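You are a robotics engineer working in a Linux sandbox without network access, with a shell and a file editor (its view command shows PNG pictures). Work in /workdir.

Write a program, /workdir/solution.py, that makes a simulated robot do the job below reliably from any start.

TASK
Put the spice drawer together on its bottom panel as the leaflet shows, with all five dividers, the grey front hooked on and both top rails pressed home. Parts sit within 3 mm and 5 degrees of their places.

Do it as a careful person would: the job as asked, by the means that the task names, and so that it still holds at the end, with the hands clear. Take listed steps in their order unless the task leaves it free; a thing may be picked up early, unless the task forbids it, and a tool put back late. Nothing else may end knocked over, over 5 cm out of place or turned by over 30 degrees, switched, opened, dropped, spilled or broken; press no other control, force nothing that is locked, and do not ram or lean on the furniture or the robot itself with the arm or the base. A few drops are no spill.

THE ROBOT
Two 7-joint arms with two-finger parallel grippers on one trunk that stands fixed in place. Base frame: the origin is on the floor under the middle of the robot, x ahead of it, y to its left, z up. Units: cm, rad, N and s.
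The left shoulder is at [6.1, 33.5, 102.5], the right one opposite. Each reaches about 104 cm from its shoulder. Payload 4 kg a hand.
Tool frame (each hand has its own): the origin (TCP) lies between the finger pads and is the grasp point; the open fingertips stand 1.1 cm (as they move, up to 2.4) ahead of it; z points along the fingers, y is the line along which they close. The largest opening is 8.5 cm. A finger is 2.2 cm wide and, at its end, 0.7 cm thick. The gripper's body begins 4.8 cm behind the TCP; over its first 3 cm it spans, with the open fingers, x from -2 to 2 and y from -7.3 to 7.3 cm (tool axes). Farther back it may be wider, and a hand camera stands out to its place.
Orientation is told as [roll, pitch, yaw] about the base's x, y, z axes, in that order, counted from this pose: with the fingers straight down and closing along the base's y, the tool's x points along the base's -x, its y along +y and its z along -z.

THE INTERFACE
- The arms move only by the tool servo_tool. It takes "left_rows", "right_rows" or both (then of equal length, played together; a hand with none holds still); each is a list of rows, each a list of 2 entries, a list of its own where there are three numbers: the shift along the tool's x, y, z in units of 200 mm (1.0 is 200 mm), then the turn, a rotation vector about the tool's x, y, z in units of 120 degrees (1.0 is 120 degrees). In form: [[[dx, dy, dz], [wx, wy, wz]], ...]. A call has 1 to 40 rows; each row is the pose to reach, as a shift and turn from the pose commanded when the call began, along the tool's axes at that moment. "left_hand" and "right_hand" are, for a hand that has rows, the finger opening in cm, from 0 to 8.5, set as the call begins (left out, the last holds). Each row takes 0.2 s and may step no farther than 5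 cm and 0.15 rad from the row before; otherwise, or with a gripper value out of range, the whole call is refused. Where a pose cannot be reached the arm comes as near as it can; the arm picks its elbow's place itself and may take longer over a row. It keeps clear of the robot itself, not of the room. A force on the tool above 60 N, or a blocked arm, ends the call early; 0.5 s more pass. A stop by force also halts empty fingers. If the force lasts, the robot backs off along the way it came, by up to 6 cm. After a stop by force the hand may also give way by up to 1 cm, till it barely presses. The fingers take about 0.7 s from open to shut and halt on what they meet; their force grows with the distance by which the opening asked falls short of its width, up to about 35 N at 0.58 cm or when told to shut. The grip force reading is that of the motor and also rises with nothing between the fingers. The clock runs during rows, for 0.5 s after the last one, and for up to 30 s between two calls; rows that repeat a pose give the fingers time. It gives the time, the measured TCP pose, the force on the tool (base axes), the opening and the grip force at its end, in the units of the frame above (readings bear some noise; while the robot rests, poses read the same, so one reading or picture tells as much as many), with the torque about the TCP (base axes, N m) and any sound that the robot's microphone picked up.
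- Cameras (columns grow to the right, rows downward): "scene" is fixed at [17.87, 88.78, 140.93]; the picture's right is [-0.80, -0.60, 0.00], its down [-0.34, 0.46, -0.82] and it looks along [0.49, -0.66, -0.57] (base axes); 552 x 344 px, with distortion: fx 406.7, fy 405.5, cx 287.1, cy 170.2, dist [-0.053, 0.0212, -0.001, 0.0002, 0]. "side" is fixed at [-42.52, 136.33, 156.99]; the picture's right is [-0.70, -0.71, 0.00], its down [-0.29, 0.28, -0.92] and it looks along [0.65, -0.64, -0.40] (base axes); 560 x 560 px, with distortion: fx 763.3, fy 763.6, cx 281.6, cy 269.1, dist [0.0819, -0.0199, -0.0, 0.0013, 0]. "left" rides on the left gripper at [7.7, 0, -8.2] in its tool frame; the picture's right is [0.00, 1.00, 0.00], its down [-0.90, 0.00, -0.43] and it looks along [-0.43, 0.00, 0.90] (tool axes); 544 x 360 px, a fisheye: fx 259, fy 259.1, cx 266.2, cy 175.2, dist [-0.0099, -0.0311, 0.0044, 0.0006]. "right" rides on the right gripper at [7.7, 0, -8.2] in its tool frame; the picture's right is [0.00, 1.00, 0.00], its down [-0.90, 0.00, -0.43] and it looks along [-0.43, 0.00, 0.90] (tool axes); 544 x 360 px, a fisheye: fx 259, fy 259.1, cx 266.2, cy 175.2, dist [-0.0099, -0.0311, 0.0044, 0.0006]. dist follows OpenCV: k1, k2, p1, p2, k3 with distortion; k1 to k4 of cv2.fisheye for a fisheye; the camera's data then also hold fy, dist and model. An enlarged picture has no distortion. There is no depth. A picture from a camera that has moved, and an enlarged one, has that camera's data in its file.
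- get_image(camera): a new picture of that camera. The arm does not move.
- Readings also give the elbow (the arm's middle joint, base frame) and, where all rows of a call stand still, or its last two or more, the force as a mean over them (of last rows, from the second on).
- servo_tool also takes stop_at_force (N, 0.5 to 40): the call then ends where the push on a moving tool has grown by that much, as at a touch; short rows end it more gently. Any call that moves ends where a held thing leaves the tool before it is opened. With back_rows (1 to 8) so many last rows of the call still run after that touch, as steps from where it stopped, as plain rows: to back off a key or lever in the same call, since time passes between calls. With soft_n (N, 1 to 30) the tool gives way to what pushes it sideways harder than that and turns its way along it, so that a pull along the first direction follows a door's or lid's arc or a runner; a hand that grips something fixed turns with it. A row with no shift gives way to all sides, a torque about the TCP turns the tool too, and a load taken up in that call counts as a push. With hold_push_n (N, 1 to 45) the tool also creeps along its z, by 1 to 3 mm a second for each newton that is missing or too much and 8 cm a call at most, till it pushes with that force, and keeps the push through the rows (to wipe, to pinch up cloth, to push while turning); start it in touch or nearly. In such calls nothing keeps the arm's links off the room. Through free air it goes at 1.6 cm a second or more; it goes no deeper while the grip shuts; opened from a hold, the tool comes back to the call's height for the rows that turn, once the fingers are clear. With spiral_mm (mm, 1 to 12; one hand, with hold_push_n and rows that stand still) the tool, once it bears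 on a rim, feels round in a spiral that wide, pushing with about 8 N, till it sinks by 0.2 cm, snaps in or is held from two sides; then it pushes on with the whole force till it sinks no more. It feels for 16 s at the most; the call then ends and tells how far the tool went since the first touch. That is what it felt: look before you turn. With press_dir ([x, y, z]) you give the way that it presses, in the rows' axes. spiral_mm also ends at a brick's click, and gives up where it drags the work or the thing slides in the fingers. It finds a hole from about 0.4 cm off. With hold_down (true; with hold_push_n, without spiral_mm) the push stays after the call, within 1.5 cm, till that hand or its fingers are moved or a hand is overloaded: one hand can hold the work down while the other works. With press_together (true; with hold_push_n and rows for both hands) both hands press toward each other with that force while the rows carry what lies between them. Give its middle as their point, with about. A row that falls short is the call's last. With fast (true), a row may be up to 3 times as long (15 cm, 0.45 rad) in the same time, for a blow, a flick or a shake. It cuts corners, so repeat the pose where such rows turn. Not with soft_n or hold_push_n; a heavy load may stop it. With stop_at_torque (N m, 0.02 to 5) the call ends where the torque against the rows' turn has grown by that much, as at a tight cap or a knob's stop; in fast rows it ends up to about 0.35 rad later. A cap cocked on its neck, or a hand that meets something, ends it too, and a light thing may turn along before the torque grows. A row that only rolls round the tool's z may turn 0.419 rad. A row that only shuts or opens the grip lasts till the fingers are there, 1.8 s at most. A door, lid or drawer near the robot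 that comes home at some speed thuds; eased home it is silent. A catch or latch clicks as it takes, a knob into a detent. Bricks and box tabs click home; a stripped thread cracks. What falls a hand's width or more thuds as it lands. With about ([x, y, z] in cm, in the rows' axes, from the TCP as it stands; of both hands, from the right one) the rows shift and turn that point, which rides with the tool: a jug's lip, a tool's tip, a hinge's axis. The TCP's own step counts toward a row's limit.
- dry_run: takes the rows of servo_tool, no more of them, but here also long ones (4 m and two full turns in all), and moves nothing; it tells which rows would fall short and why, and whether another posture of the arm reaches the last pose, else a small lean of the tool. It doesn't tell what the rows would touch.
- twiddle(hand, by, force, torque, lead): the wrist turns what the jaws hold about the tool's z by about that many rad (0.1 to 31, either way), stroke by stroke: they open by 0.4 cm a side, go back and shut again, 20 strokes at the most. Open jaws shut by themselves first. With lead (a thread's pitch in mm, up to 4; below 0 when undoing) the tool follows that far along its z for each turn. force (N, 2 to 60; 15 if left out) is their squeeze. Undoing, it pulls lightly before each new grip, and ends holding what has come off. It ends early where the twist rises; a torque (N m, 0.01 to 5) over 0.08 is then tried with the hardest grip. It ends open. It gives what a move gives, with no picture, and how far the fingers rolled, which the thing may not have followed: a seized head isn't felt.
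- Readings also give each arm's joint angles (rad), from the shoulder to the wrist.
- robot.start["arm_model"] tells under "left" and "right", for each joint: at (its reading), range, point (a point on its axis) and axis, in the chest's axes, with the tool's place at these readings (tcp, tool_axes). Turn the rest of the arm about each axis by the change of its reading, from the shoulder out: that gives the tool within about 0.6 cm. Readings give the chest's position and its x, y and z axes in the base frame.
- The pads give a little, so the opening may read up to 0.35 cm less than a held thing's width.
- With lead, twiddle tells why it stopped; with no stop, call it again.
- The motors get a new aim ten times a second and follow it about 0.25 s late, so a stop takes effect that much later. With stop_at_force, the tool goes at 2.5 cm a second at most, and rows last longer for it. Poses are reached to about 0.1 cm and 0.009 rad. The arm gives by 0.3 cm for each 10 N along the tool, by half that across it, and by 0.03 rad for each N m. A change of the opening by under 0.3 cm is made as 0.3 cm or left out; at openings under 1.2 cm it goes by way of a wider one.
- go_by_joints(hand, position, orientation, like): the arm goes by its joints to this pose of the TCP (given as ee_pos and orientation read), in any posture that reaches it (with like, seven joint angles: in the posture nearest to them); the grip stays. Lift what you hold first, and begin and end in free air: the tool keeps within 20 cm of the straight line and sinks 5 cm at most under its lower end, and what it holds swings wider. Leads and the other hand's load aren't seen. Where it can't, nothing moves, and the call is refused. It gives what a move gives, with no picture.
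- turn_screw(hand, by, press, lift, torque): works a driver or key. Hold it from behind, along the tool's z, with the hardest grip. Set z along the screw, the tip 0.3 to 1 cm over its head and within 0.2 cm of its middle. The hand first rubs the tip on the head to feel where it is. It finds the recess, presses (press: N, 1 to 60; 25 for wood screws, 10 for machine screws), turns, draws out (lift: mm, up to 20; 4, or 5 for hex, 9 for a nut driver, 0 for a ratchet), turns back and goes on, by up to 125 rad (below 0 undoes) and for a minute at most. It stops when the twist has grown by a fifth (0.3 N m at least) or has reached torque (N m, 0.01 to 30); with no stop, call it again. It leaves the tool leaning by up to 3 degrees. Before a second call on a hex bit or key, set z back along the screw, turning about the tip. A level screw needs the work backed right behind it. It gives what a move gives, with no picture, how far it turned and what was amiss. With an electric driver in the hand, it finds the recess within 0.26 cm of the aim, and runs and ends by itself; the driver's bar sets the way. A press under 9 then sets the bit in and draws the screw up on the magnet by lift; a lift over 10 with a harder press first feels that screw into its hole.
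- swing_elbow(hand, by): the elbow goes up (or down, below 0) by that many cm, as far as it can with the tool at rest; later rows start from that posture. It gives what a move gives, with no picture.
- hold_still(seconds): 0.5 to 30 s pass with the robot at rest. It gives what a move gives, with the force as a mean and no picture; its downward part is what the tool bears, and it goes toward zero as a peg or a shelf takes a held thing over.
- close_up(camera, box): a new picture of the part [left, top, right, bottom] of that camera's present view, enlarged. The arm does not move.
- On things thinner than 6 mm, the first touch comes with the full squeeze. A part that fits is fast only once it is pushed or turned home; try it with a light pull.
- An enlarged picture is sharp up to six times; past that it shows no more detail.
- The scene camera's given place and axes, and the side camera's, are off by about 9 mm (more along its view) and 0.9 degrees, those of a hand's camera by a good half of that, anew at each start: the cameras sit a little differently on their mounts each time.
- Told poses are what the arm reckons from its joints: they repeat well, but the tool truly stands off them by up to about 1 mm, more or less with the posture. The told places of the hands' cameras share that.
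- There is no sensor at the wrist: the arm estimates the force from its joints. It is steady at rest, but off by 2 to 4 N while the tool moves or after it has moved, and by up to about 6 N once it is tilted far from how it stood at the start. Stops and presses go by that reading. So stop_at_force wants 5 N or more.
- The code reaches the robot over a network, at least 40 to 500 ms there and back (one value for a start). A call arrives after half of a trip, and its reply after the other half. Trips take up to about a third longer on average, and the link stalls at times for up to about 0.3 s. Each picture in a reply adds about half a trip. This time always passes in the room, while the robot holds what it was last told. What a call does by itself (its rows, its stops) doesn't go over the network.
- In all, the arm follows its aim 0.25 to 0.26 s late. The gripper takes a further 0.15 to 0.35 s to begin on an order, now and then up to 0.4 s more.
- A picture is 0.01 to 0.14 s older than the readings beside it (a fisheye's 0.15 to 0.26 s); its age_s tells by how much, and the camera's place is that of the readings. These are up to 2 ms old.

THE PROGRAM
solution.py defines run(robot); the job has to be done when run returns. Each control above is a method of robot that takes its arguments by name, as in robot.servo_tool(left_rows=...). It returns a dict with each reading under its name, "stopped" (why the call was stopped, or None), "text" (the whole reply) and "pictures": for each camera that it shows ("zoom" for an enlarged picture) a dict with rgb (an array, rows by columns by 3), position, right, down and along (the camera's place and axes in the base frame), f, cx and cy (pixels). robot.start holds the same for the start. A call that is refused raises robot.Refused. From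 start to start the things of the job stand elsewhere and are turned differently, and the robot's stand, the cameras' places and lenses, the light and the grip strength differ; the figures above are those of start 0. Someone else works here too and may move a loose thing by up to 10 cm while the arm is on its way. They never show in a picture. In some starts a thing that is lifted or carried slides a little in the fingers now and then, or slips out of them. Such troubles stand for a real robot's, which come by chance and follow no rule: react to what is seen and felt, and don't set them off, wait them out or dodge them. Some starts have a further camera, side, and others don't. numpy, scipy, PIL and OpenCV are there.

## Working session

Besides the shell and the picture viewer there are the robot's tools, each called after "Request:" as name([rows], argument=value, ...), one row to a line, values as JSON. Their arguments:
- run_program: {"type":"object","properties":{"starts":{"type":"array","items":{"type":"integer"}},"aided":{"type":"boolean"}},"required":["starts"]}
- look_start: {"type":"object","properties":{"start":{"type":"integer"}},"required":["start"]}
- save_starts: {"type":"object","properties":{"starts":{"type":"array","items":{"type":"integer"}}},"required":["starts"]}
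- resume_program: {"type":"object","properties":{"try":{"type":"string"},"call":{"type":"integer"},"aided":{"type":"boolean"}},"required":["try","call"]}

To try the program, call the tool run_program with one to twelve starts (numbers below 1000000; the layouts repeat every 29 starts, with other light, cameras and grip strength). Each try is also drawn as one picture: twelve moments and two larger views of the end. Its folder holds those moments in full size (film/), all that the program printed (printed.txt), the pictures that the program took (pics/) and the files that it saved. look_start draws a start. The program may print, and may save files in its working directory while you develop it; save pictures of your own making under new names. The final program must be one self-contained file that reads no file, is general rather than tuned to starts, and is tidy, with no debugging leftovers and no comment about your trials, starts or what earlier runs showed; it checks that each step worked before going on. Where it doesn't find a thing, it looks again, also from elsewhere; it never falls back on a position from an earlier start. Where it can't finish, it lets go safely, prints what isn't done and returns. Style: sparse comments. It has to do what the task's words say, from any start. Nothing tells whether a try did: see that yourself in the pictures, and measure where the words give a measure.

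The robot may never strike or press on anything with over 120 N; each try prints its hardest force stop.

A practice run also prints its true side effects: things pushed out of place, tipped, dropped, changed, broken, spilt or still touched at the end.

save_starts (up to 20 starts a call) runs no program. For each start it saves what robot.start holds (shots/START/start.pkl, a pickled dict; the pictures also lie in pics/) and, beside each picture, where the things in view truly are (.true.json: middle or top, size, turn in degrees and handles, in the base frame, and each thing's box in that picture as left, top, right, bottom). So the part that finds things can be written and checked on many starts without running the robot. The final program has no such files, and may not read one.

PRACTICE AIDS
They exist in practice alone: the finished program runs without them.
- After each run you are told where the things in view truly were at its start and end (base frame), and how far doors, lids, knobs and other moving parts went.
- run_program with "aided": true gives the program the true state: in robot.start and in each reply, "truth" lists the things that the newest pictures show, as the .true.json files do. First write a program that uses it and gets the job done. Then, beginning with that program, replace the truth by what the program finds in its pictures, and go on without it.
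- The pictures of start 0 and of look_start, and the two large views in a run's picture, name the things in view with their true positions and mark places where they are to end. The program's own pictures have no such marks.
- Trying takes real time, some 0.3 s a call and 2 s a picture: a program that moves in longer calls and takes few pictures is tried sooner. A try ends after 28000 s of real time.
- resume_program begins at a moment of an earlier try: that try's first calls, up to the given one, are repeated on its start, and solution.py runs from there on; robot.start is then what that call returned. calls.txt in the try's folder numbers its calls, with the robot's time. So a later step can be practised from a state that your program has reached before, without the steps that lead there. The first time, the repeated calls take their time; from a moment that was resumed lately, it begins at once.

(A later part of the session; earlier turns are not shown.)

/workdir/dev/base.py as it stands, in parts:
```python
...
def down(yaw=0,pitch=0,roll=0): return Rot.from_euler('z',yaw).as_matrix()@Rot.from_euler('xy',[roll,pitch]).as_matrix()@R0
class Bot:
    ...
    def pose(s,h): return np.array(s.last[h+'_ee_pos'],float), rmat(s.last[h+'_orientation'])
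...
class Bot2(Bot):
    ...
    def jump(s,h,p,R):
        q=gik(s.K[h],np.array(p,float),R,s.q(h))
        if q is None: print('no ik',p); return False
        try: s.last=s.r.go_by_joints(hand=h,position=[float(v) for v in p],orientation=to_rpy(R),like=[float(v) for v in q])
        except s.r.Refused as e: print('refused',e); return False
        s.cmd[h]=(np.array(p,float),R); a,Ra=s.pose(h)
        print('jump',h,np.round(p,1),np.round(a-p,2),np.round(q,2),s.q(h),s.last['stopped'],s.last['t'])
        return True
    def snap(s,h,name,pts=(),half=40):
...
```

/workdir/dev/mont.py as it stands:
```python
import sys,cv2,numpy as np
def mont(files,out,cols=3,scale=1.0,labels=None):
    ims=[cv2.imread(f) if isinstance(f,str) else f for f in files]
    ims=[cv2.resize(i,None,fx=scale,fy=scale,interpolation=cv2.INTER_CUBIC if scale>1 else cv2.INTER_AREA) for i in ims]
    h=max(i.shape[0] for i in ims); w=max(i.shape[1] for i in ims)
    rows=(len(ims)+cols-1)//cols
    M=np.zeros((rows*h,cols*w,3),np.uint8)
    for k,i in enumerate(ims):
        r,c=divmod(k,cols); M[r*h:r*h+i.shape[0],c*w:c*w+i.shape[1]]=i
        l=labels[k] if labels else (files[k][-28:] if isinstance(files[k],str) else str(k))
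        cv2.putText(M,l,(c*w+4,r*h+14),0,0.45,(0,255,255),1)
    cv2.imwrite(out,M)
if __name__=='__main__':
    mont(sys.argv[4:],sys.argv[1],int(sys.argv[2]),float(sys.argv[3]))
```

Request:
run_program(starts=[0], aided=true)

```text
start 0: the program ran to its end; ended at 120 s after 76 calls; force stops 0; side effects: none; picture: runs/005_start0/film.png
truly, at the start (base frame, cm): drawer bottom middle [71.1, 12.6, 75.2], turned -91.0 degrees; drawer side middle [74.6, 47.0, 78.0], turned -93.0 degrees; drawer end middle [74.4, 42.7, 77.6], turned 87.0 degrees; dark divider middle [73.5, -8.3, 77.3], turned -89.0 degrees; drawer side middle [74.3, 38.3, 78.0], turned 87.0 degrees; drawer end middle [74.1, 34.0, 77.6], turned -93.0 degrees; dark divider middle [73.6, -15.7, 77.3], turned -89.0 degrees; light divider middle [73.5, -4.6, 77.3], turned -89.0 degrees; light divider middle [73.5, -12.0, 77.3], turned -89.0 degrees; light divider middle [73.6, -19.4, 77.3], turned -89.0 degrees; grey shaker front middle [74.2, 61.1, 78.4], turned -100.0 degrees; walnut top rail middle [77.9, -24.5, 74.6], turned -92.0 degrees; walnut top rail middle [78.9, -29.7, 74.6], turned -92.0 degrees; divider rack middle [73.5, -12.0, 75.1], turned -89.0 degrees; board rack middle [74.3, 40.5, 75.1], turned -93.0 degrees
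truly, at the end (base frame, cm): drawer bottom middle [71.1, 12.6, 75.2], turned -91.0 degrees; drawer side middle [74.6, 47.0, 78.0], turned -93.0 degrees; drawer end middle [74.4, 42.7, 77.6], turned 87.0 degrees; dark divider middle [73.5, -8.3, 77.3], turned -89.0 degrees; drawer side middle [74.3, 38.3, 78.0], turned 87.0 degrees; drawer end middle [74.1, 34.0, 77.6], turned -93.0 degrees; dark divider middle [73.6, -15.7, 77.3], turned -89.0 degrees; light divider middle [73.5, -4.6, 77.3], turned -89.0 degrees; light divider middle [73.5, -12.0, 77.3], turned -89.0 degrees; light divider middle [73.6, -19.4, 77.3], turned -89.0 degrees; grey shaker front middle [74.2, 61.1, 78.4], turned -100.0 degrees; walnut top rail middle [77.9, -24.5, 74.6], turned -92.0 degrees; walnut top rail middle [78.9, -29.7, 74.6], turned -92.0 degrees; divider rack middle [73.5, -12.0, 75.1], turned -89.0 degrees; board rack middle [74.3, 40.5, 75.1], turned -93.0 degrees; maple clamping caul middle [75.2, -68.3, 90.4], turned 89.0 degrees
.  99. ] [-0.01 -0.04 -0.02] [-0.04  0.4   0.21  1.59 -0.19  0.87 -2.82] [ 0.009  0.405  0.267  1.588 -0.218  0.874 -2.805] None 39.2
move left [59.79 41.   86.47] -> [59.79 40.97 86.44] err 0.04 0.005 None [0.6, 0.0, 1.4] 8.52 []
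move left [59.79 41.   99.  ] -> [59.82 41.01 99.05] err 0.06 0.005 None [0.0, -0.4, 0.6] 8.52 []
jump left [69.2 53.5 99. ] [-0.05 -0.03 -0.04] [-0.11  0.72  0.25  1.04  0.02  1.14  1.82] [-0.115  0.723  0.236  1.04   0.031  1.138  1.805] None 56.7
move left [69.19 53.48 92.07] -> [69.18 53.47 92.12] err 0.05 0.003 None [0.6, 0.2, 1.0] 8.52 []
move left [69.19 53.48 99.  ] -> [69.16 53.51 98.99] err 0.04 0.001 None [2.2, 1.3, 0.6] 8.52 []
jump left [58.4 62.4 99. ] [-0.    0.    0.01] [-0.58  0.48  0.02  1.51 -0.25  0.78 -2.38] [-0.585  0.478  0.021  1.504 -0.248  0.785 -2.381] None 72.4
move left [58.35 62.37 85.61] -> [58.37 62.37 85.54] err 0.08 0.001 None [1.3, 0.1, -0.7] 8.52 []
move left [58.35 62.37 99.  ] -> [58.3  62.4  99.06] err 0.09 0.003 None [0.5, 0.7, 1.0] 8.52 []
jump left [63.6  3.4 99. ] [ 0.04 -0.02 -0.06] [ 0.13  0.55 -0.31  1.54 -0.28  0.55 -1.61] [ 0.127  0.546 -0.309  1.538 -0.278  0.545 -1.62 ] None 79.0
move left [63.61  3.43 86.52] -> [63.61  3.38 86.57] err 0.07 0.004 None [1.2, 0.4, 0.7] 8.52 []
move left [ 63.61   3.43 105.  ] -> [ 63.54   3.38 105.  ] err 0.08 0.005 None [1.6, 0.5, -0.4] 8.52 []
jump left [ 50  40 105] [ 0.    0.03 -0.04] [-0.2   0.33 -0.05  1.44  0.02  1.37  0.15] [-0.202  0.335 -0.061  1.438  0.023  1.368  0.14 ] None 88.9
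jump right [ 62.6 -12.   99. ] [-0.03  0.03  0.09] [ 0.59  0.48  0.21  1.52  0.12  0.75 -0.49] [ 0.571  0.478  0.183  1.518  0.141  0.749 -0.511] None 98.7
move right [ 62.59 -12.    89.28] -> [ 62.61 -11.97  89.27] err 0.04 0.004 None [0.0, -0.5, 0.7] 8.52 []
move right [ 62.59 -12.    99.  ] -> [ 62.62 -11.99  99.03] err 0.05 0.004 None [0.8, -0.1, -0.9] 8.52 []
jump right [ 60. -12.  99.] [-0.02 -0.03  0.  ] [0.58 0.48 0.21 1.48 0.05 0.88 2.71] [0.532 0.473 0.134 1.484 0.098 0.878 2.67 ] None 111.8
move right [ 59.99 -12.    84.83] -> [ 59.98 -11.95  84.82] err 0.05 0.002 None [0.2, 0.2, 0.1] 8.52 []
move right [ 59.99 -12.    99.  ] -> [ 60.01 -11.96  98.91] err 0.1 0.003 None [1.1, -0.3, -0.2] 8.52 []
jump right [ 62. -27.  99.] [ 0.02  0.03 -0.05] [-0.03  0.44 -0.24  1.55  0.21  0.83  2.86] [-0.045  0.44  -0.257  1.557  0.225  0.829  2.848] None 118.3
move right [ 61.99 -27.    82.83] -> [ 61.94 -26.96  82.79] err 0.08 0.003 None [0.8, -0.6, -0.7] 8.52 []
```

```bash
cd /workdir; R=runs/005_start0; python3 dev/mont.py view/m.png 3 1 $R/bot_a_{0,1,3}.png $R/bot_b_{0,1}.png $R/bot_b.png; python3 dev/mont.py view/m2.png 3 1 $R/end_a_{0,1,2,3}.png $R/endon_{0,1}.png $R/top_a_{0,1,2}.png
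```

```text
(no output)
```

View /workdir/view/m.png

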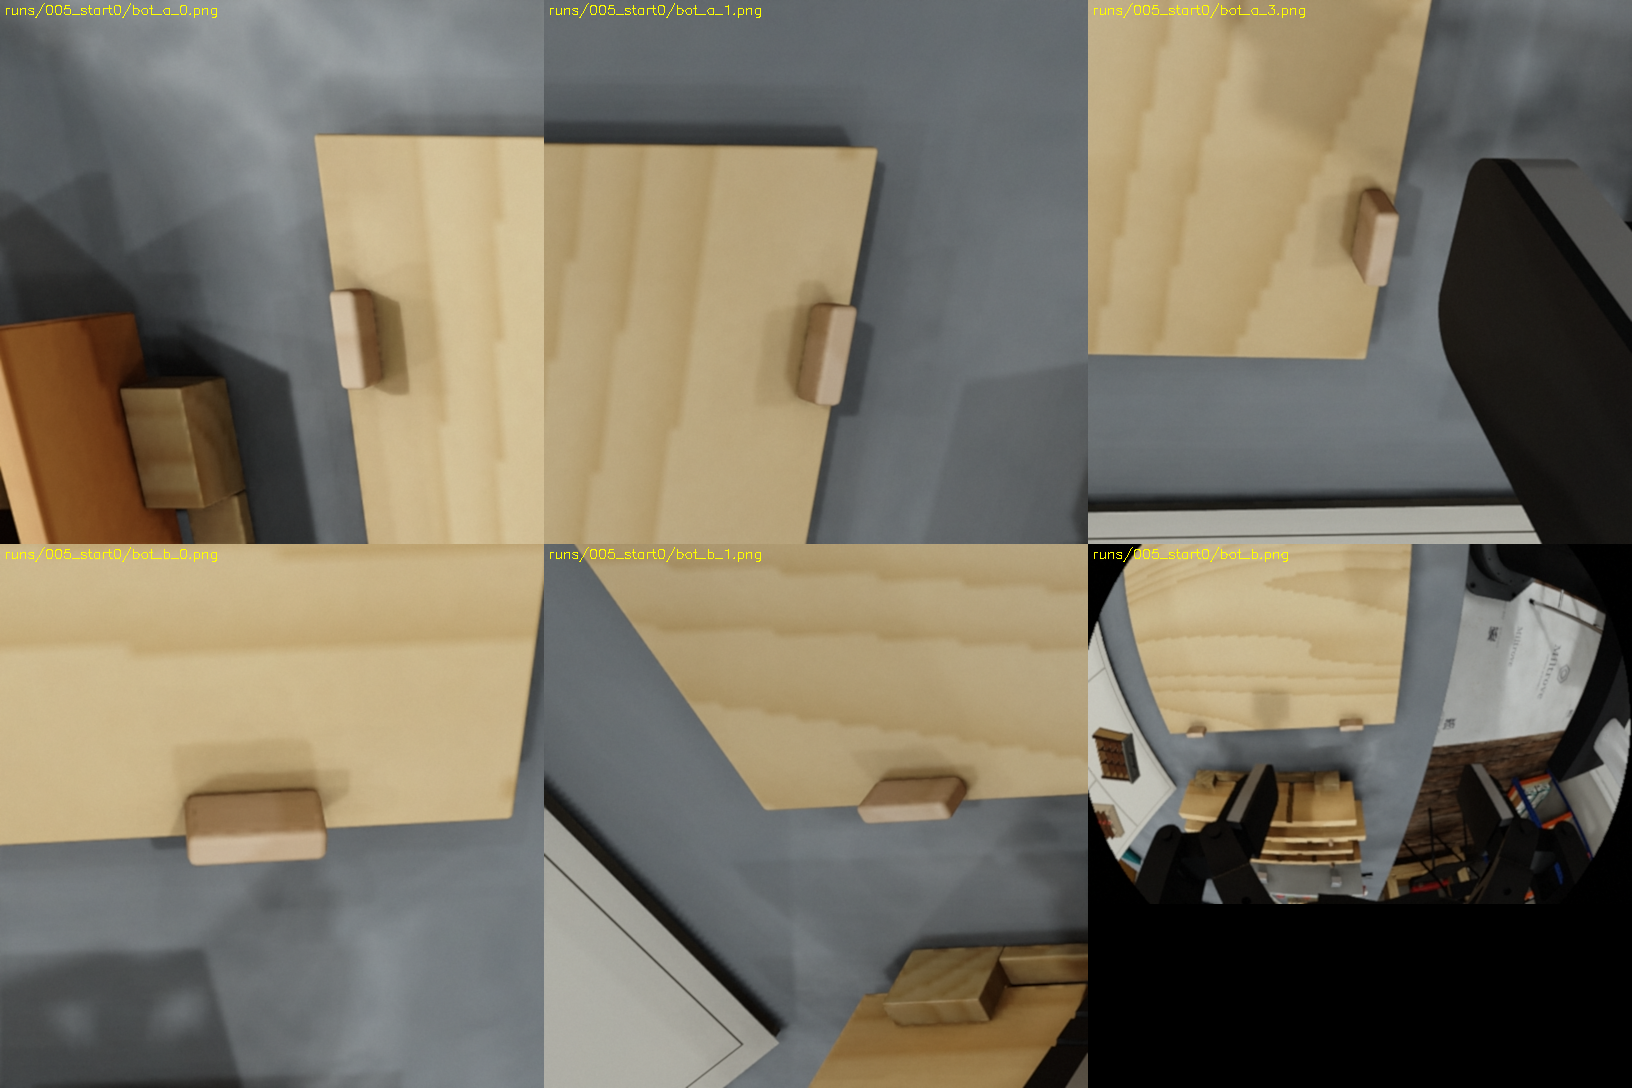

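View /workdir/view/m2.png

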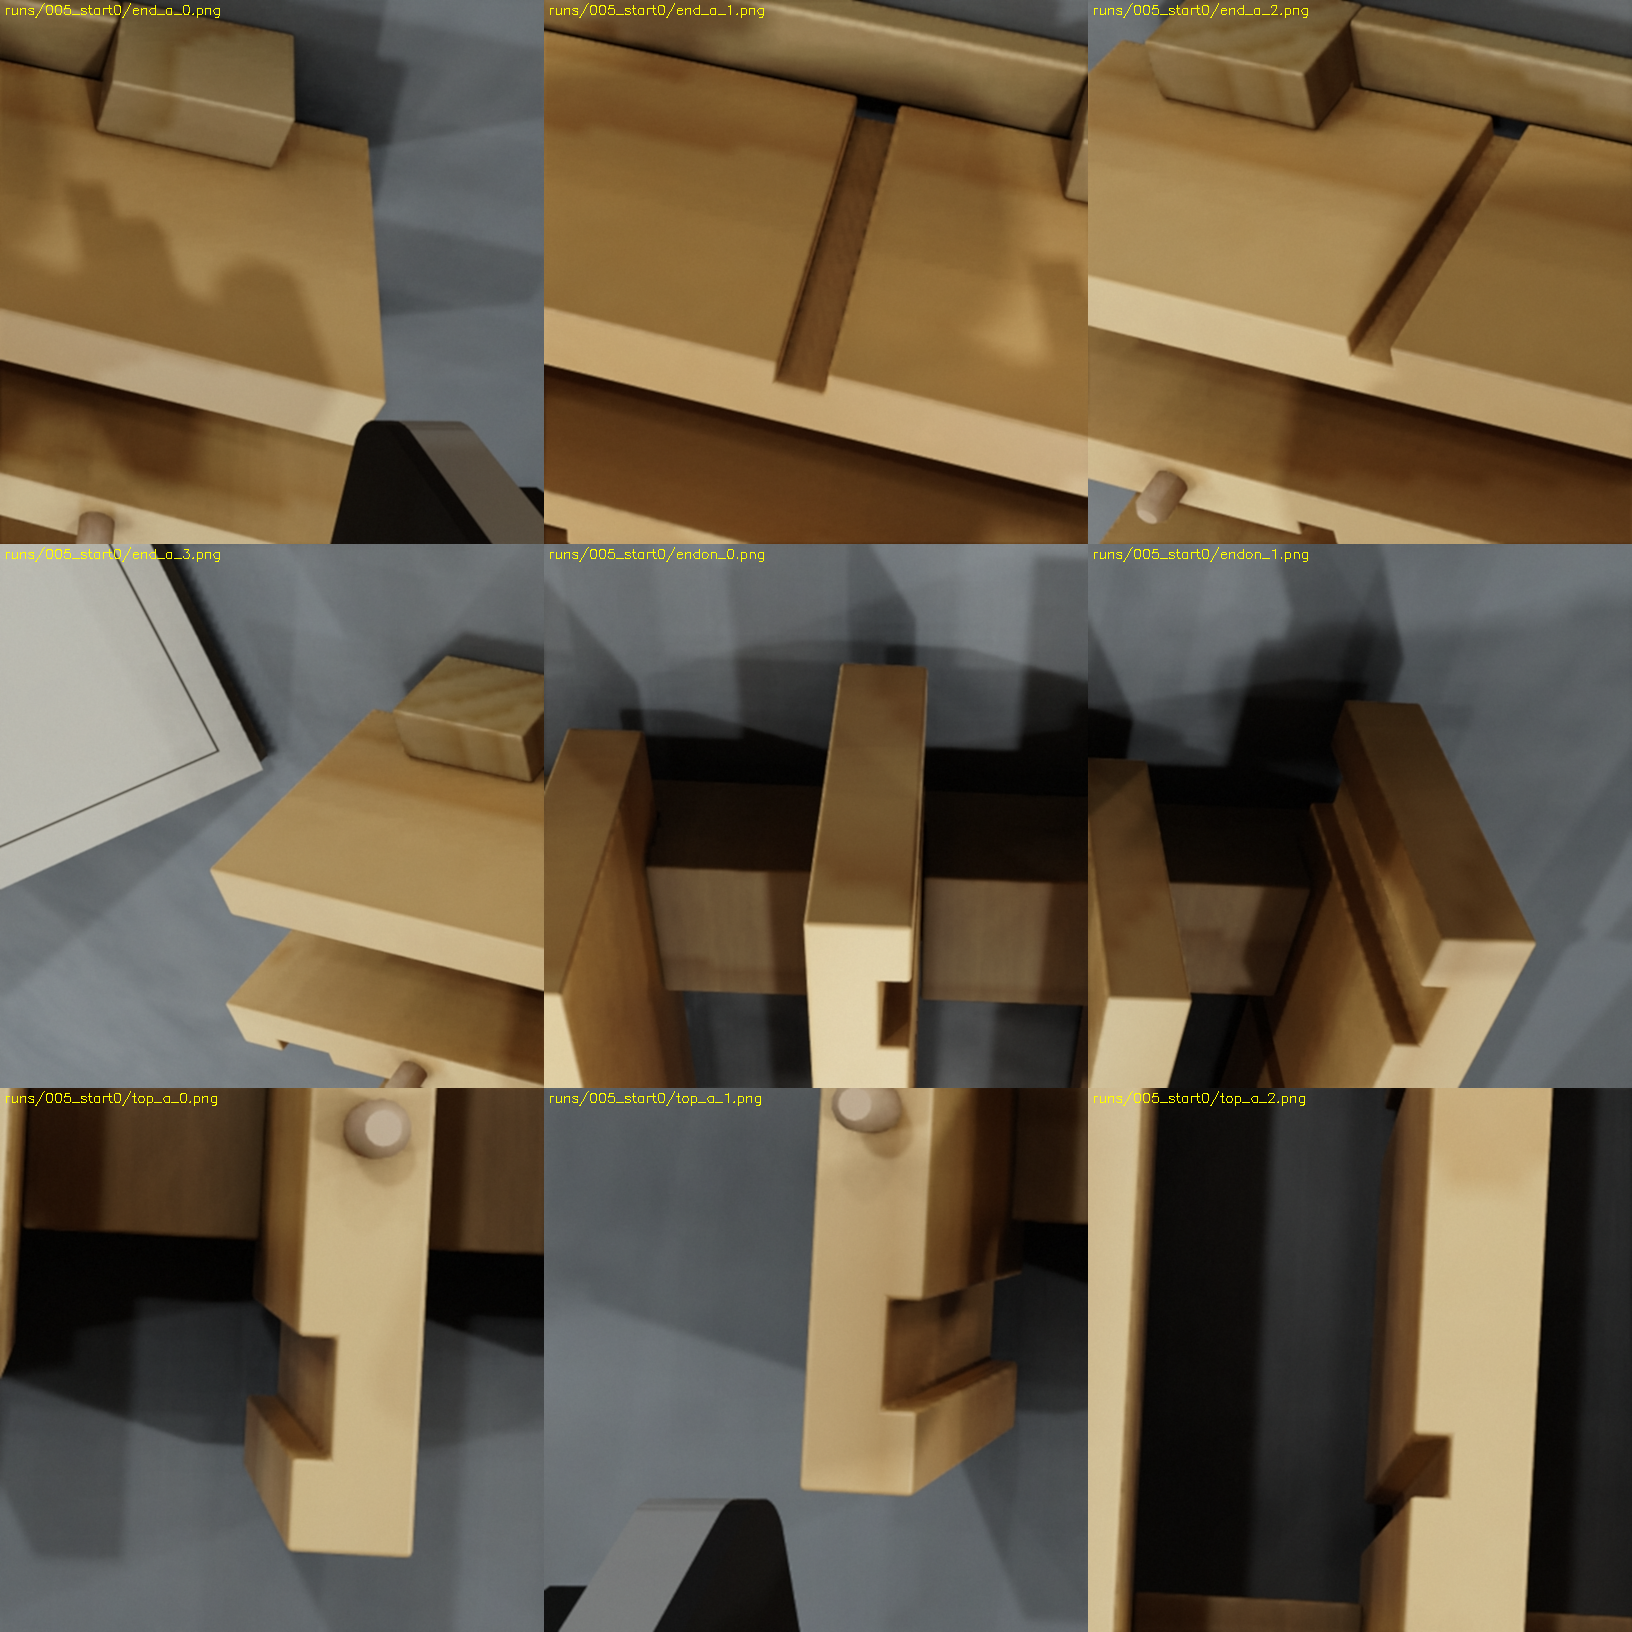

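```bash
cd /workdir; R=runs/005_start0; python3 dev/mont.py view/m.png 3 0.9 $R/front_a_{0,1,2}.png $R/front_b_{0,1}.png $R/front_a.png; python3 dev/mont.py view/m2.png 3 0.9 $R/div_a_{0,1,2}.png $R/dtop_{0,1,2}.png $R/dend_0.png $R/rail_{0,1}.png
```

```text
(no output)
```

View /workdir/view/m.png

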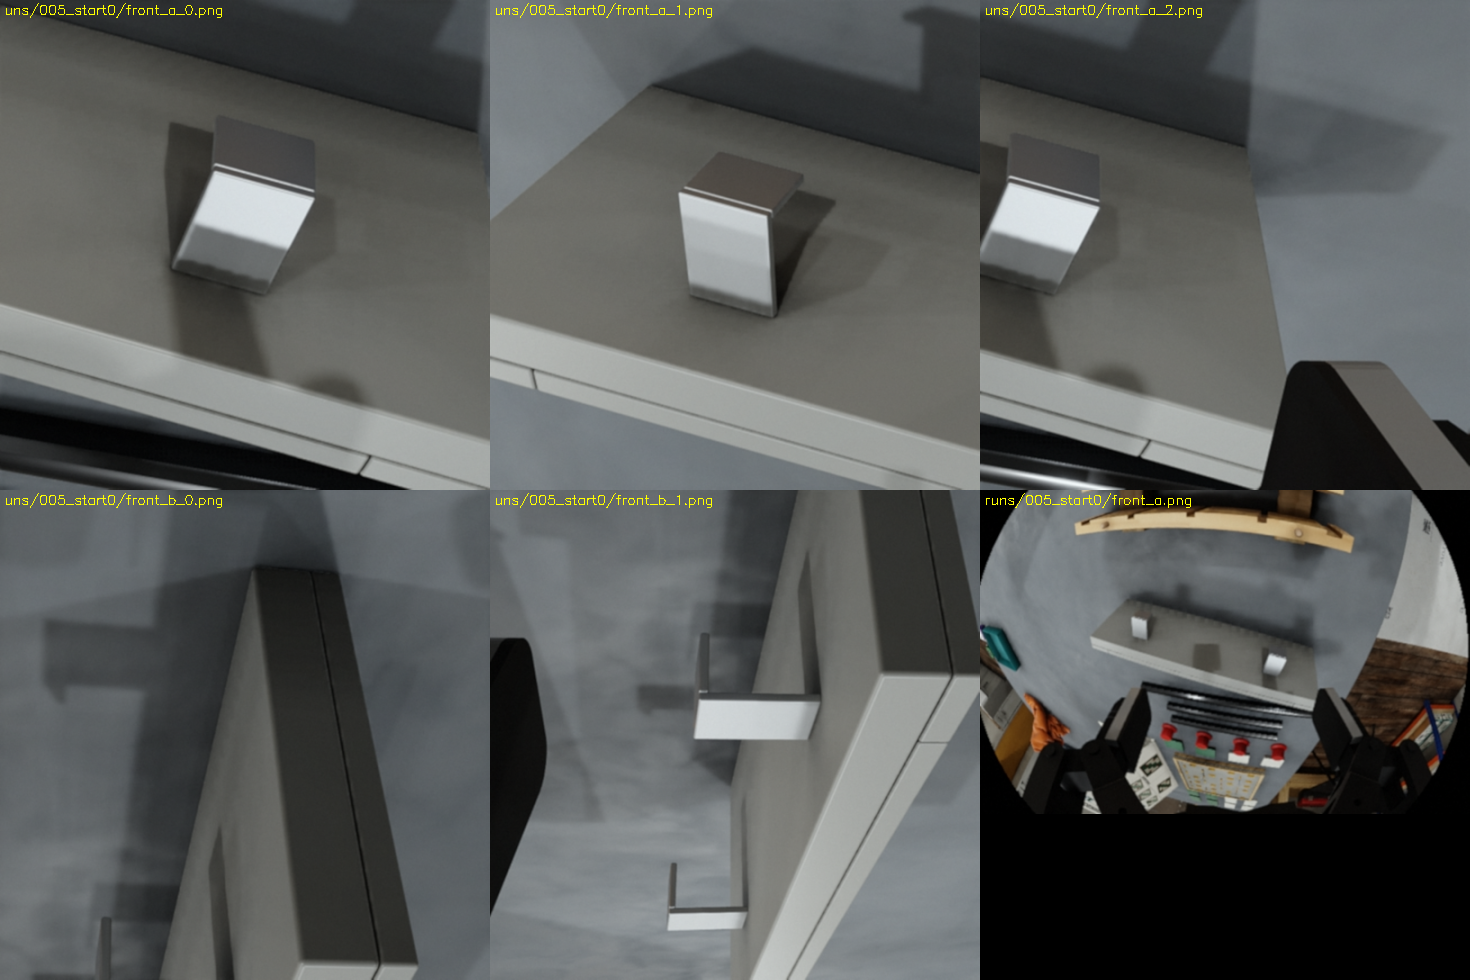

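View /workdir/view/m2.png

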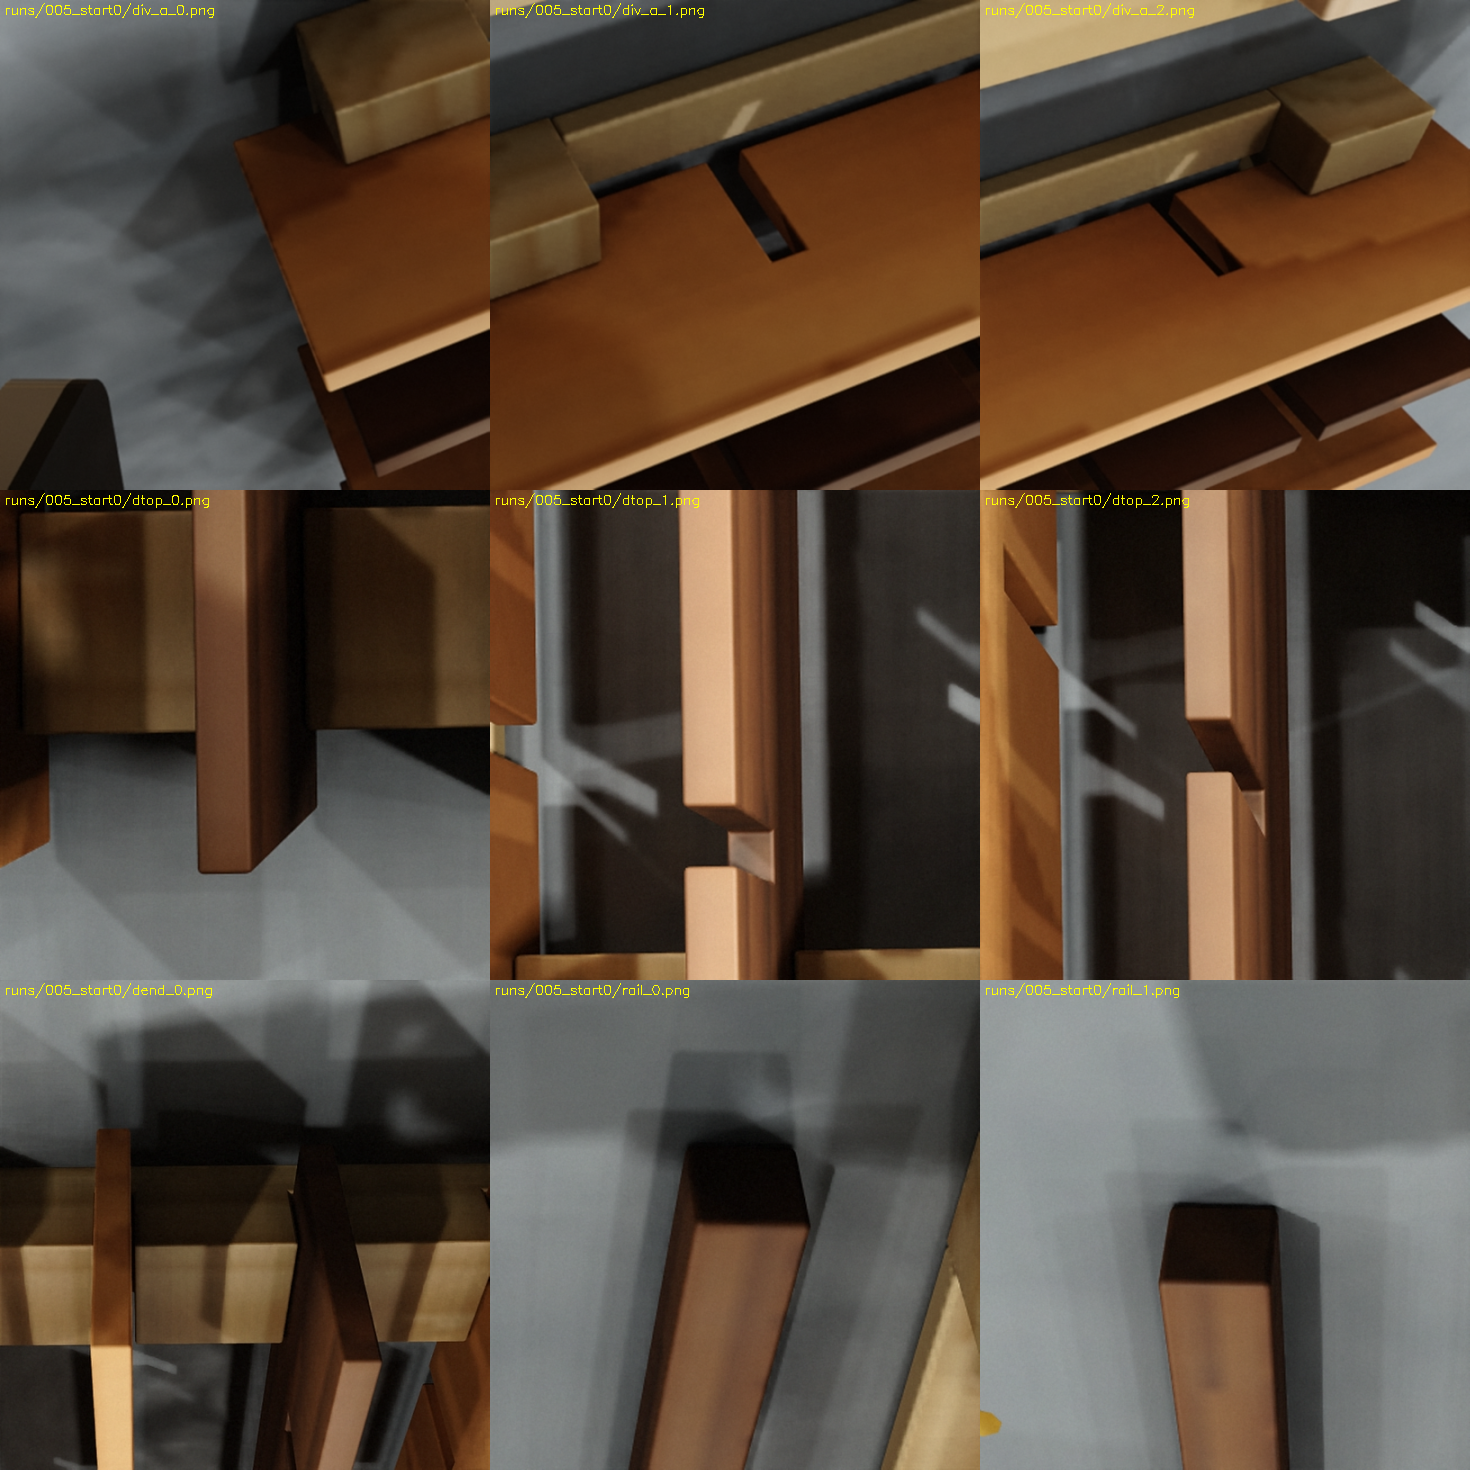

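```bash
cd /workdir; cat > dev/ex1.py <<'E'
def run(robot):
    np.set_printoptions(precision=3,suppress=True,linewidth=170)
    b=Bot2(robot)
    h='left'
    def step(p,R,tag,rep=0,**kw):
        rows=b.rows(h,p,R); rows+=[rows[-1]]*rep
        b.last=robot.servo_tool(left_rows=rows,**kw); b.cmd[h]=(np.array(p,float),R)
        q,Rq=b.pose(h)
        print(tag,'err mm',np.round((q-p)*10,1),'mrad',np.round(Rot.from_matrix(Rq@R.T).as_rotvec()*1000,1),b.last['left_ft_force'],b.last['left_torque'],b.last['t'],b.last['stopped'])
    R=down(np.pi)
    b.jump(h,[68,12,95],R)
    p=np.array([68,12,90.])
    step(p,R,'down')
    for i in range(3): step(p,R,'same')
    for i in range(6): p=p+[0,0,-0.1]; step(p,R,'z-1')
    for i in range(4): p=p+[0,0.03,0]; step(p,R,'y+.3')
    for i in range(4): p=p+[0,-0.03,0]; step(p,R,'y-.3')
    for i in range(4): p=p+[0.03,0,0]; step(p,R,'x+.3')
    for i in range(4): R=Rot.from_euler('z',0.002).as_matrix()@R; step(p,R,'yaw+2')
    for i in range(4): p=p+[0,0,-0.5]; step(p,R,'z-5',stop_at_force=6)
    for i in range(3): p=p+[0,0,-0.5]; step(p,R,'z-5 rep',rep=4)
    b.last=robot.hold_still(seconds=2); print(b.last['text'])
    # touch the panel
    step(p,R,'shut',rep=4,left_hand=0.0); print(b.last['left_grip_width'],b.last['left_gripper_force'])
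    b.snap(h,'shut',[])
    p=np.array([68,12,76.5]); step(p,R,'touch',stop_at_force=6); print(b.last['text'])
    print(b.pose(h)[0])
    b.last=robot.servo_tool(left_rows=[[[0,0,0],[0,0,0]]]*3); print(b.pose(h)[0],b.last['left_ft_force'])
    b.last=robot.servo_tool(left_rows=[[[0,0,-0.05],[0,0,0]]]*3); print(b.pose(h)[0],b.last['left_ft_force'])
    b.last=robot.servo_tool(left_rows=[[[0,0,0],[0,0,0]]]*10,hold_push_n=10); print(b.pose(h)[0],b.last['left_ft_force']); print(b.last['text'])
    b.last=robot.servo_tool(left_rows=[[[0,0,-0.05],[0,0,0]]]*3); print(b.pose(h)[0],b.last['left_ft_force'])
E
cat dev/base.py dev/ex1.py > solution.py
python3 - <<'E'
import json,glob
for s in range(29):
    th={}
    for f in glob.glob(f'/workdir/shots/{s}/pics/*.true.json'):
        for t in json.load(open(f))['things']: th[(t['name'],tuple(t['centre']))]=t
    L=sorted([t for t in th.values() if t['name'] in('drawer side','drawer end','light divider','dark divider')],key=lambda t:-t['centre'][1])
    print(s,' '.join(f"{t['name'].replace('drawer ','')[:1]}{t['yaw']:.0f}" for t in L), {t['tilt'] for t in th.values()})
E
```

```text
0 s-93 e87 s87 e-93 l-89 d-89 l-89 d-89 l-89 {0}
1 s-87 e93 s93 e-87 l-89 d-89 l-89 d-89 l-89 {0}
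2 s-94 e86 s86 e-94 l-93 d-93 l-93 d-93 l-93 {0}
3 s-87 e93 s93 e-87 l-94 d-94 l-94 d-94 l-94 {0}
4 s-107 e73 s73 e-107 l-94 d-94 l-94 d-94 l-94 {0}
5 s-93 e87 s87 e-93 l-88 d-88 l-88 d-88 l-88 {0}
6 s-93 e87 s87 e-93 l-90 d-90 l-90 d-90 l-90 {0}
7 s-98 e82 s82 e-98 l-95 d-95 l-95 d-95 l-95 {0}
8 s-88 e92 s92 e-88 l-96 d-96 l-96 d-96 l-96 {0}
9 s-66 e114 s114 e-66 l-92 d-92 l-92 d-92 l-92 {0}
10 s-92 e88 s88 e-92 l-89 d-89 l-89 d-89 l-89 {0}
11 s-91 e89 s89 e-91 l-94 d-94 l-94 d-94 l-94 {0}
12 s-96 e84 s84 e-96 l-81 d-81 l-81 d-81 l-81 {0}
13 s-88 e92 s92 e-88 l-90 d-90 l-90 d-90 l-90 {0}
14 s-100 e80 s80 e-100 l-81 d-81 l-81 d-81 l-81 {0}
15 s-86 e94 s94 e-86 l-94 d-94 l-94 d-94 l-94 {0}
16 s-88 e92 s92 e-88 l-88 d-88 l-88 d-88 l-88 {0}
17 s-64 e116 s116 e-64 l-91 d-91 l-91 d-91 l-91 {0}
18 s-96 e84 s84 e-96 l-91 d-91 l-91 d-91 l-91 {0}
19 s-84 e96 s96 e-84 l-87 d-87 l-87 d-87 l-87 {0}
20 s-90 e90 s90 e-90 l-92 d-92 l-92 d-92 l-92 {0}
21 s-90 e90 s90 e-90 l-91 d-91 l-91 d-91 l-91 {0}
22 s-90 e90 s90 e-90 l-93 d-93 l-93 d-93 l-93 {0}
23 s-100 e80 s80 e-100 l-92 d-92 l-92 d-92 l-92 {0}
24 s-92 e88 s88 e-92 l-91 d-91 l-91 d-91 l-91 {0}
25 s-88 e92 s92 e-88 l-92 d-92 l-92 d-92 l-92 {0}
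26 s-98 e82 s82 e-98 l-98 d-98 l-98 d-98 l-98 {0}
27 s-89 e91 s91 e-89 l-86 d-86 l-86 d-86 l-86 {0}
28 s-85 e95 s95 e-85 l-93 d-93 l-93 d-93 l-93 {0}
```

Request:
run_program(starts=[0])

```text
start 0: the program ran to its end; ended at 55 s after 42 calls; force stops 0; side effects: none; picture: runs/006_start0/film.png
truly, at the start (base frame, cm): drawer bottom middle [71.1, 12.6, 75.2], turned -91.0 degrees; drawer side middle [74.6, 47.0, 78.0], turned -93.0 degrees; drawer end middle [74.4, 42.7, 77.6], turned 87.0 degrees; dark divider middle [73.5, -8.3, 77.3], turned -89.0 degrees; drawer side middle [74.3, 38.3, 78.0], turned 87.0 degrees; drawer end middle [74.1, 34.0, 77.6], turned -93.0 degrees; dark divider middle [73.6, -15.7, 77.3], turned -89.0 degrees; light divider middle [73.5, -4.6, 77.3], turned -89.0 degrees; light divider middle [73.5, -12.0, 77.3], turned -89.0 degrees; light divider middle [73.6, -19.4, 77.3], turned -89.0 degrees; grey shaker front middle [74.2, 61.1, 78.4], turned -100.0 degrees; walnut top rail middle [77.9, -24.5, 74.6], turned -92.0 degrees; walnut top rail middle [78.9, -29.7, 74.6], turned -92.0 degrees; divider rack middle [73.5, -12.0, 75.1], turned -89.0 degrees; board rack middle [74.3, 40.5, 75.1], turned -93.0 degrees
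truly, at the end (base frame, cm): drawer bottom middle [71.1, 12.6, 75.2], turned -91.0 degrees; drawer side middle [74.6, 47.0, 78.0], turned -93.0 degrees; drawer end middle [74.4, 42.7, 77.6], turned 87.0 degrees; dark divider middle [73.5, -8.3, 77.3], turned -89.0 degrees; drawer side middle [74.3, 38.3, 78.0], turned 87.0 degrees; drawer end middle [74.1, 34.0, 77.6], turned -93.0 degrees; dark divider middle [73.6, -15.7, 77.3], turned -89.0 degrees; light divider middle [73.5, -4.6, 77.3], turned -89.0 degrees; light divider middle [73.5, -12.0, 77.3], turned -89.0 degrees; light divider middle [73.6, -19.4, 77.3], turned -89.0 degrees; grey shaker front middle [74.2, 61.1, 78.4], turned -100.0 degrees; walnut top rail middle [77.9, -24.5, 74.6], turned -92.0 degrees; walnut top rail middle [78.9, -29.7, 74.6], turned -92.0 degrees; divider rack middle [73.5, -12.0, 75.1], turned -89.0 degrees; board rack middle [74.3, 40.5, 75.1], turned -93.0 degrees; drawer leaflet middle [99.7, 14.9, 87.3], turned -88.0 degrees
0.1
right_joint angles: [-0.639, 0.665, -1.4, 1.56, 0.656, 1.473, 2.354]
right_elbow: [25.79, -49.01, 136.01]
chest position: [-0.01, -0.0, 102.48]
chest axes: [[1.0, 0.0, 0.0], [0.0, 1.0, 0.0], [0.0, 0.0, 1.0]]
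shut err mm [0.  0.2 0.3] mrad [-2.  -0.  -1.4] [1.1, 0.5, 0.3] [0.07, 0.04, 0.04] 43.6 None
0.0 27.4
touch err mm [ 0.3  0.1 10.6] mrad [-2.  -0.  -1.4] [0.5, 1.3, 1.5] [-0.02, 0.18, -0.03] 48.2 stopped in row 3 (left hand): the force on the tool changed by as much as was asked; the commanded pose now lies on the row's line, as far along as the tool got
t: 48.2
left_ee_pos: [68.03, 12.01, 77.56]
left_orientation: [0.002, 0.0, -3.135]
left_ft_force: [0.5, 1.3, 1.5]
left_torque: [-0.02, 0.18, -0.03]
left_grip_width: 0.0
left_gripper_force: 27.3
left_joint angles: [0.297, 1.086, -0.068, 0.937, 0.065, 1.121, -0.363]
left_elbow: [41.69, 22.58, 122.09]
right_ee_pos: [47.45, -26.38, 102.37]
right_orientation: [0.0, 0.0, 0.002]
right_ft_force: [-0.6, -0.5, -0.8]
right_torque: [0.03, -0.19, 0.13]
right_grip_width: 8.52
right_gripper_force: 0.1
right_joint angles: [-0.639, 0.665, -1.4, 1.56, 0.656, 1.473, 2.354]
right_elbow: [25.79, -49.01, 136.01]
left joints allow a turn about the tool's z of: [3.84, -3.142]
chest position: [-0.01, -0.0, 102.48]
chest axes: [[1.0, 0.0, 0.0], [0.0, 1.0, 0.0], [0.0, 0.0, 1.0]]
stopped in row 3 (left hand): the force on the tool changed by as much as was asked; the commanded pose now lies on the row's line, as far along as the tool got
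[68.03 12.01 77.56]
[68.05 11.99 77.57] [1.2, 1.0, 1.0]
[67.98 12.02 78.55] [1.2, -0.8, 1.8]
[68.02 11.98 77.58] [-3.2, 1.0, 9.6]
t: 53.2
left_ee_pos: [68.02, 11.98, 77.58]
left_orientation: [0.002, 0.0, -3.135]
left_ft_force: [-3.2, 1.0, 9.6]
left_mean force: [-1.74, 0.63, 5.97]
left_torque: [0.18, 0.2, 0.03]
left_grip_width: 0.0
left_gripper_force: 24.7
left_joint angles: [0.298, 1.086, -0.066, 0.937, 0.063, 1.119, -0.363]
left_elbow: [41.7, 22.6, 122.09]
right_ee_pos: [47.43, -26.39, 102.38]
right_orientation: [0.0, 0.0, 0.002]
right_ft_force: [-0.7, -0.5, -0.7]
right_mean force: [-0.75, -0.55, -0.72]
right_torque: [0.03, -0.21, 0.12]
right_grip_width: 8.52
right_gripper_force: 0.1
right_joint angles: [-0.639, 0.665, -1.4, 1.56, 0.656, 1.473, 2.354]
right_elbow: [25.79, -49.01, 136.01]
left joints allow a turn about the tool's z of: [3.84, -3.142]
chest position: [-0.04, -0.0, 102.48]
chest axes: [[1.0, 0.0, 0.0003], [0.0, 1.0, 0.0], [-0.0003, 0.0, 1.0]]
[68.01 12.   77.95] [1.5, 1.1, 0.6]
```

```bash
cd /workdir; cat $(ls -d runs/* | tail -1)/printed.txt | grep -v -E '^(right_|chest|left_(joint|elbow|grip))'
```

```text
jump left [68 12 95] [-0.03  0.06 -0.01] [ 0.3   0.95 -0.1   0.66  0.08  1.53 -0.36] [ 0.298  0.946 -0.08   0.667  0.063  1.532 -0.346] None 9.0
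down err mm [-0.2 -0.1 -0.1] mrad [-2.   2.  -1.6] [0.0, -0.3, 1.5] [0.08, 0.04, -0.05] 10.0 None
same err mm [-0.2 -0.2 -0.1] mrad [-2.   2.  -1.6] [-0.2, -0.4, 0.8] [0.08, 0.05, -0.03] 10.8 None
same err mm [-0.2 -0.2  0. ] mrad [-2.   2.  -1.6] [-0.2, -0.4, 0.8] [0.08, 0.05, -0.03] 11.6 None
same err mm [-0.2 -0.2 -0.1] mrad [-2.   2.  -1.6] [-0.2, -0.5, 0.9] [0.09, 0.04, -0.02] 12.4 None
z-1 err mm [-0.2 -0.3  0.2] mrad [-2.   2.  -1.6] [-0.3, -0.2, 0.3] [0.03, -0.03, -0.06] 13.2 None
z-1 err mm [-0.3 -0.3  0.1] mrad [-2.   2.  -1.6] [-0.1, 0.1, 0.2] [-0.04, 0.02, -0.06] 14.2 None
z-1 err mm [-0.1 -0.3 -0.4] mrad [-2.   2.  -1.6] [-0.6, 0.9, 1.4] [-0.16, -0.06, -0.05] 15.0 None
z-1 err mm [-0.4 -0.3 -0.3] mrad [-2.   2.  -1.6] [0.6, 0.4, 0.5] [-0.04, 0.12, -0.04] 15.8 None
z-1 err mm [-0.2 -0.2 -0. ] mrad [-2.   0.  -1.6] [0.1, -0.1, 0.6] [0.04, 0.07, -0.03] 16.6 None
z-1 err mm [-0.3 -0.1  0.5] mrad [-2.   2.  -1.6] [0.2, 0.2, 0.9] [-0.01, 0.09, -0.01] 17.4 None
y+.3 err mm [ 0.6  0.  -0.8] mrad [-2.   2.  -1.6] [1.1, 0.8, 0.4] [-0.03, 0.24, -0.02] 18.2 None
y+.3 err mm [ 0.6 -0.3 -0.5] mrad [-2.   2.  -1.6] [1.0, 0.9, 0.4] [-0.05, 0.22, -0.02] 19.0 None
y+.3 err mm [-0.3  0.2 -0.2] mrad [-2.   2.  -1.6] [1.0, 1.0, 0.5] [-0.08, 0.18, 0.09] 19.9 None
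y+.3 err mm [-0.3 -0.2 -0.3] mrad [-2.   2.  -1.6] [1.0, 0.9, 0.5] [-0.07, 0.18, 0.09] 20.7 None
y-.3 err mm [-0.3  0.1 -0.4] mrad [-2.   2.  -1.6] [1.0, 1.0, 0.5] [-0.08, 0.17, 0.08] 21.5 None
y-.3 err mm [-0.3  0.4 -0.3] mrad [-2.   2.  -1.6] [0.9, 1.1, 0.6] [-0.09, 0.16, 0.09] 22.3 None
y-.3 err mm [-0.3  0.7 -0.3] mrad [-2.   2.  -1.6] [0.9, 1.0, 0.5] [-0.08, 0.16, 0.09] 23.1 None
y-.3 err mm [-0.5 -0.2  0.1] mrad [-2.   2.  -1.6] [0.2, 0.3, 0.5] [0.04, 0.09, -0.03] 23.9 None
x+.3 err mm [-0.7 -0.2  0.1] mrad [-2.   2.  -1.6] [0.2, 0.3, 0.4] [0.04, 0.09, -0.04] 24.7 None
x+.3 err mm [ 0.7 -0.1 -0.2] mrad [-2.   2.  -1.6] [0.6, 0.8, -0.7] [-0.03, 0.06, -0.1] 25.5 None
x+.3 err mm [ 0.4 -0.2  0.1] mrad [-2.   2.  -1.6] [0.5, 0.8, -0.7] [-0.04, 0.05, -0.1] 26.3 None
x+.3 err mm [ 0.1 -0.1  0.1] mrad [-2.   2.  -1.6] [0.5, 0.9, -0.6] [-0.04, 0.05, -0.1] 27.1 None
yaw+2 err mm [ 0.1 -0.1 -0. ] mrad [-2.   2.  -3.6] [0.6, 0.9, -0.6] [-0.05, 0.05, -0.1] 27.9 None
yaw+2 err mm [ 0.1 -0.1 -0. ] mrad [-2.   2.   2.6] [0.3, 0.6, 1.1] [-0.01, -0.05, -0.12] 28.7 None
yaw+2 err mm [ 0.1 -0.2 -0. ] mrad [-2.   2.   0.6] [0.4, 0.6, 1.1] [-0.02, -0.04, -0.12] 29.5 None
yaw+2 err mm [ 0.1 -0.2 -0. ] mrad [-2.   2.  -1.4] [0.3, 0.7, 1.1] [-0.02, -0.05, -0.12] 30.3 None
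z-5 err mm [ 0.  -0.1 -0.3] mrad [-2.   2.  -1.4] [-0.4, 0.0, 1.5] [0.12, -0.01, -0.03] 31.1 None
z-5 err mm [-0.4  0.1 -0. ] mrad [-2.   2.  -1.4] [0.3, 1.4, 0.0] [0.04, 0.03, 0.06] 31.9 None
z-5 err mm [-0.2 -0.3  0.2] mrad [-2.   2.  -1.4] [0.6, 0.4, 0.5] [0.21, 0.11, -0.03] 32.8 None
z-5 err mm [ 0.1 -0.4  0.3] mrad [-2.   2.  -1.4] [0.2, -0.9, 1.0] [0.22, 0.08, -0.04] 33.5 None
z-5 rep err mm [-0.5 -0.2 -0.2] mrad [-2.   2.  -1.4] [-0.1, -1.2, 1.0] [0.33, -0.09, -0.11] 35.1 None
z-5 rep err mm [-0.2 -0.4 -0.4] mrad [-2.   2.  -1.4] [0.8, -0.2, 1.2] [0.23, 0.02, -0.04] 36.8 None
z-5 rep err mm [ 0.2 -0.4  0.1] mrad [-2.   2.  -1.4] [-0.6, 0.2, -0.3] [0.09, -0.06, 0.07] 38.4 None
t: 41.0
left_ee_pos: [68.13, 11.97, 85.9]
left_orientation: [0.002, -0.002, -3.135]
left_ft_force: [-0.7, 0.2, -0.3]
left_mean force: [-0.65, 0.23, -0.25]
left_torque: [0.09, -0.07, 0.07]
shut err mm [0.  0.2 0.3] mrad [-2.  -0.  -1.4] [1.1, 0.5, 0.3] [0.07, 0.04, 0.04] 43.6 None
0.0 27.4
touch err mm [ 0.3  0.1 10.6] mrad [-2.  -0.  -1.4] [0.5, 1.3, 1.5] [-0.02, 0.18, -0.03] 48.2 stopped in row 3 (left hand): the force on the tool changed by as much as was asked; the commanded pose now lies on the row's line, as far along as the tool got
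t: 48.2
left_ee_pos: [68.03, 12.01, 77.56]
left_orientation: [0.002, 0.0, -3.135]
left_ft_force: [0.5, 1.3, 1.5]
left_torque: [-0.02, 0.18, -0.03]
left joints allow a turn about the tool's z of: [3.84, -3.142]
stopped in row 3 (left hand): the force on the tool changed by as much as was asked; the commanded pose now lies on the row's line, as far along as the tool got
[68.03 12.01 77.56]
[68.05 11.99 77.57] [1.2, 1.0, 1.0]
[67.98 12.02 78.55] [1.2, -0.8, 1.8]
[68.02 11.98 77.58] [-3.2, 1.0, 9.6]
t: 53.2
left_ee_pos: [68.02, 11.98, 77.58]
left_orientation: [0.002, 0.0, -3.135]
left_ft_force: [-3.2, 1.0, 9.6]
left_mean force: [-1.74, 0.63, 5.97]
left_torque: [0.18, 0.2, 0.03]
left joints allow a turn about the tool's z of: [3.84, -3.142]
[68.01 12.   77.95] [1.5, 1.1, 0.6]
```

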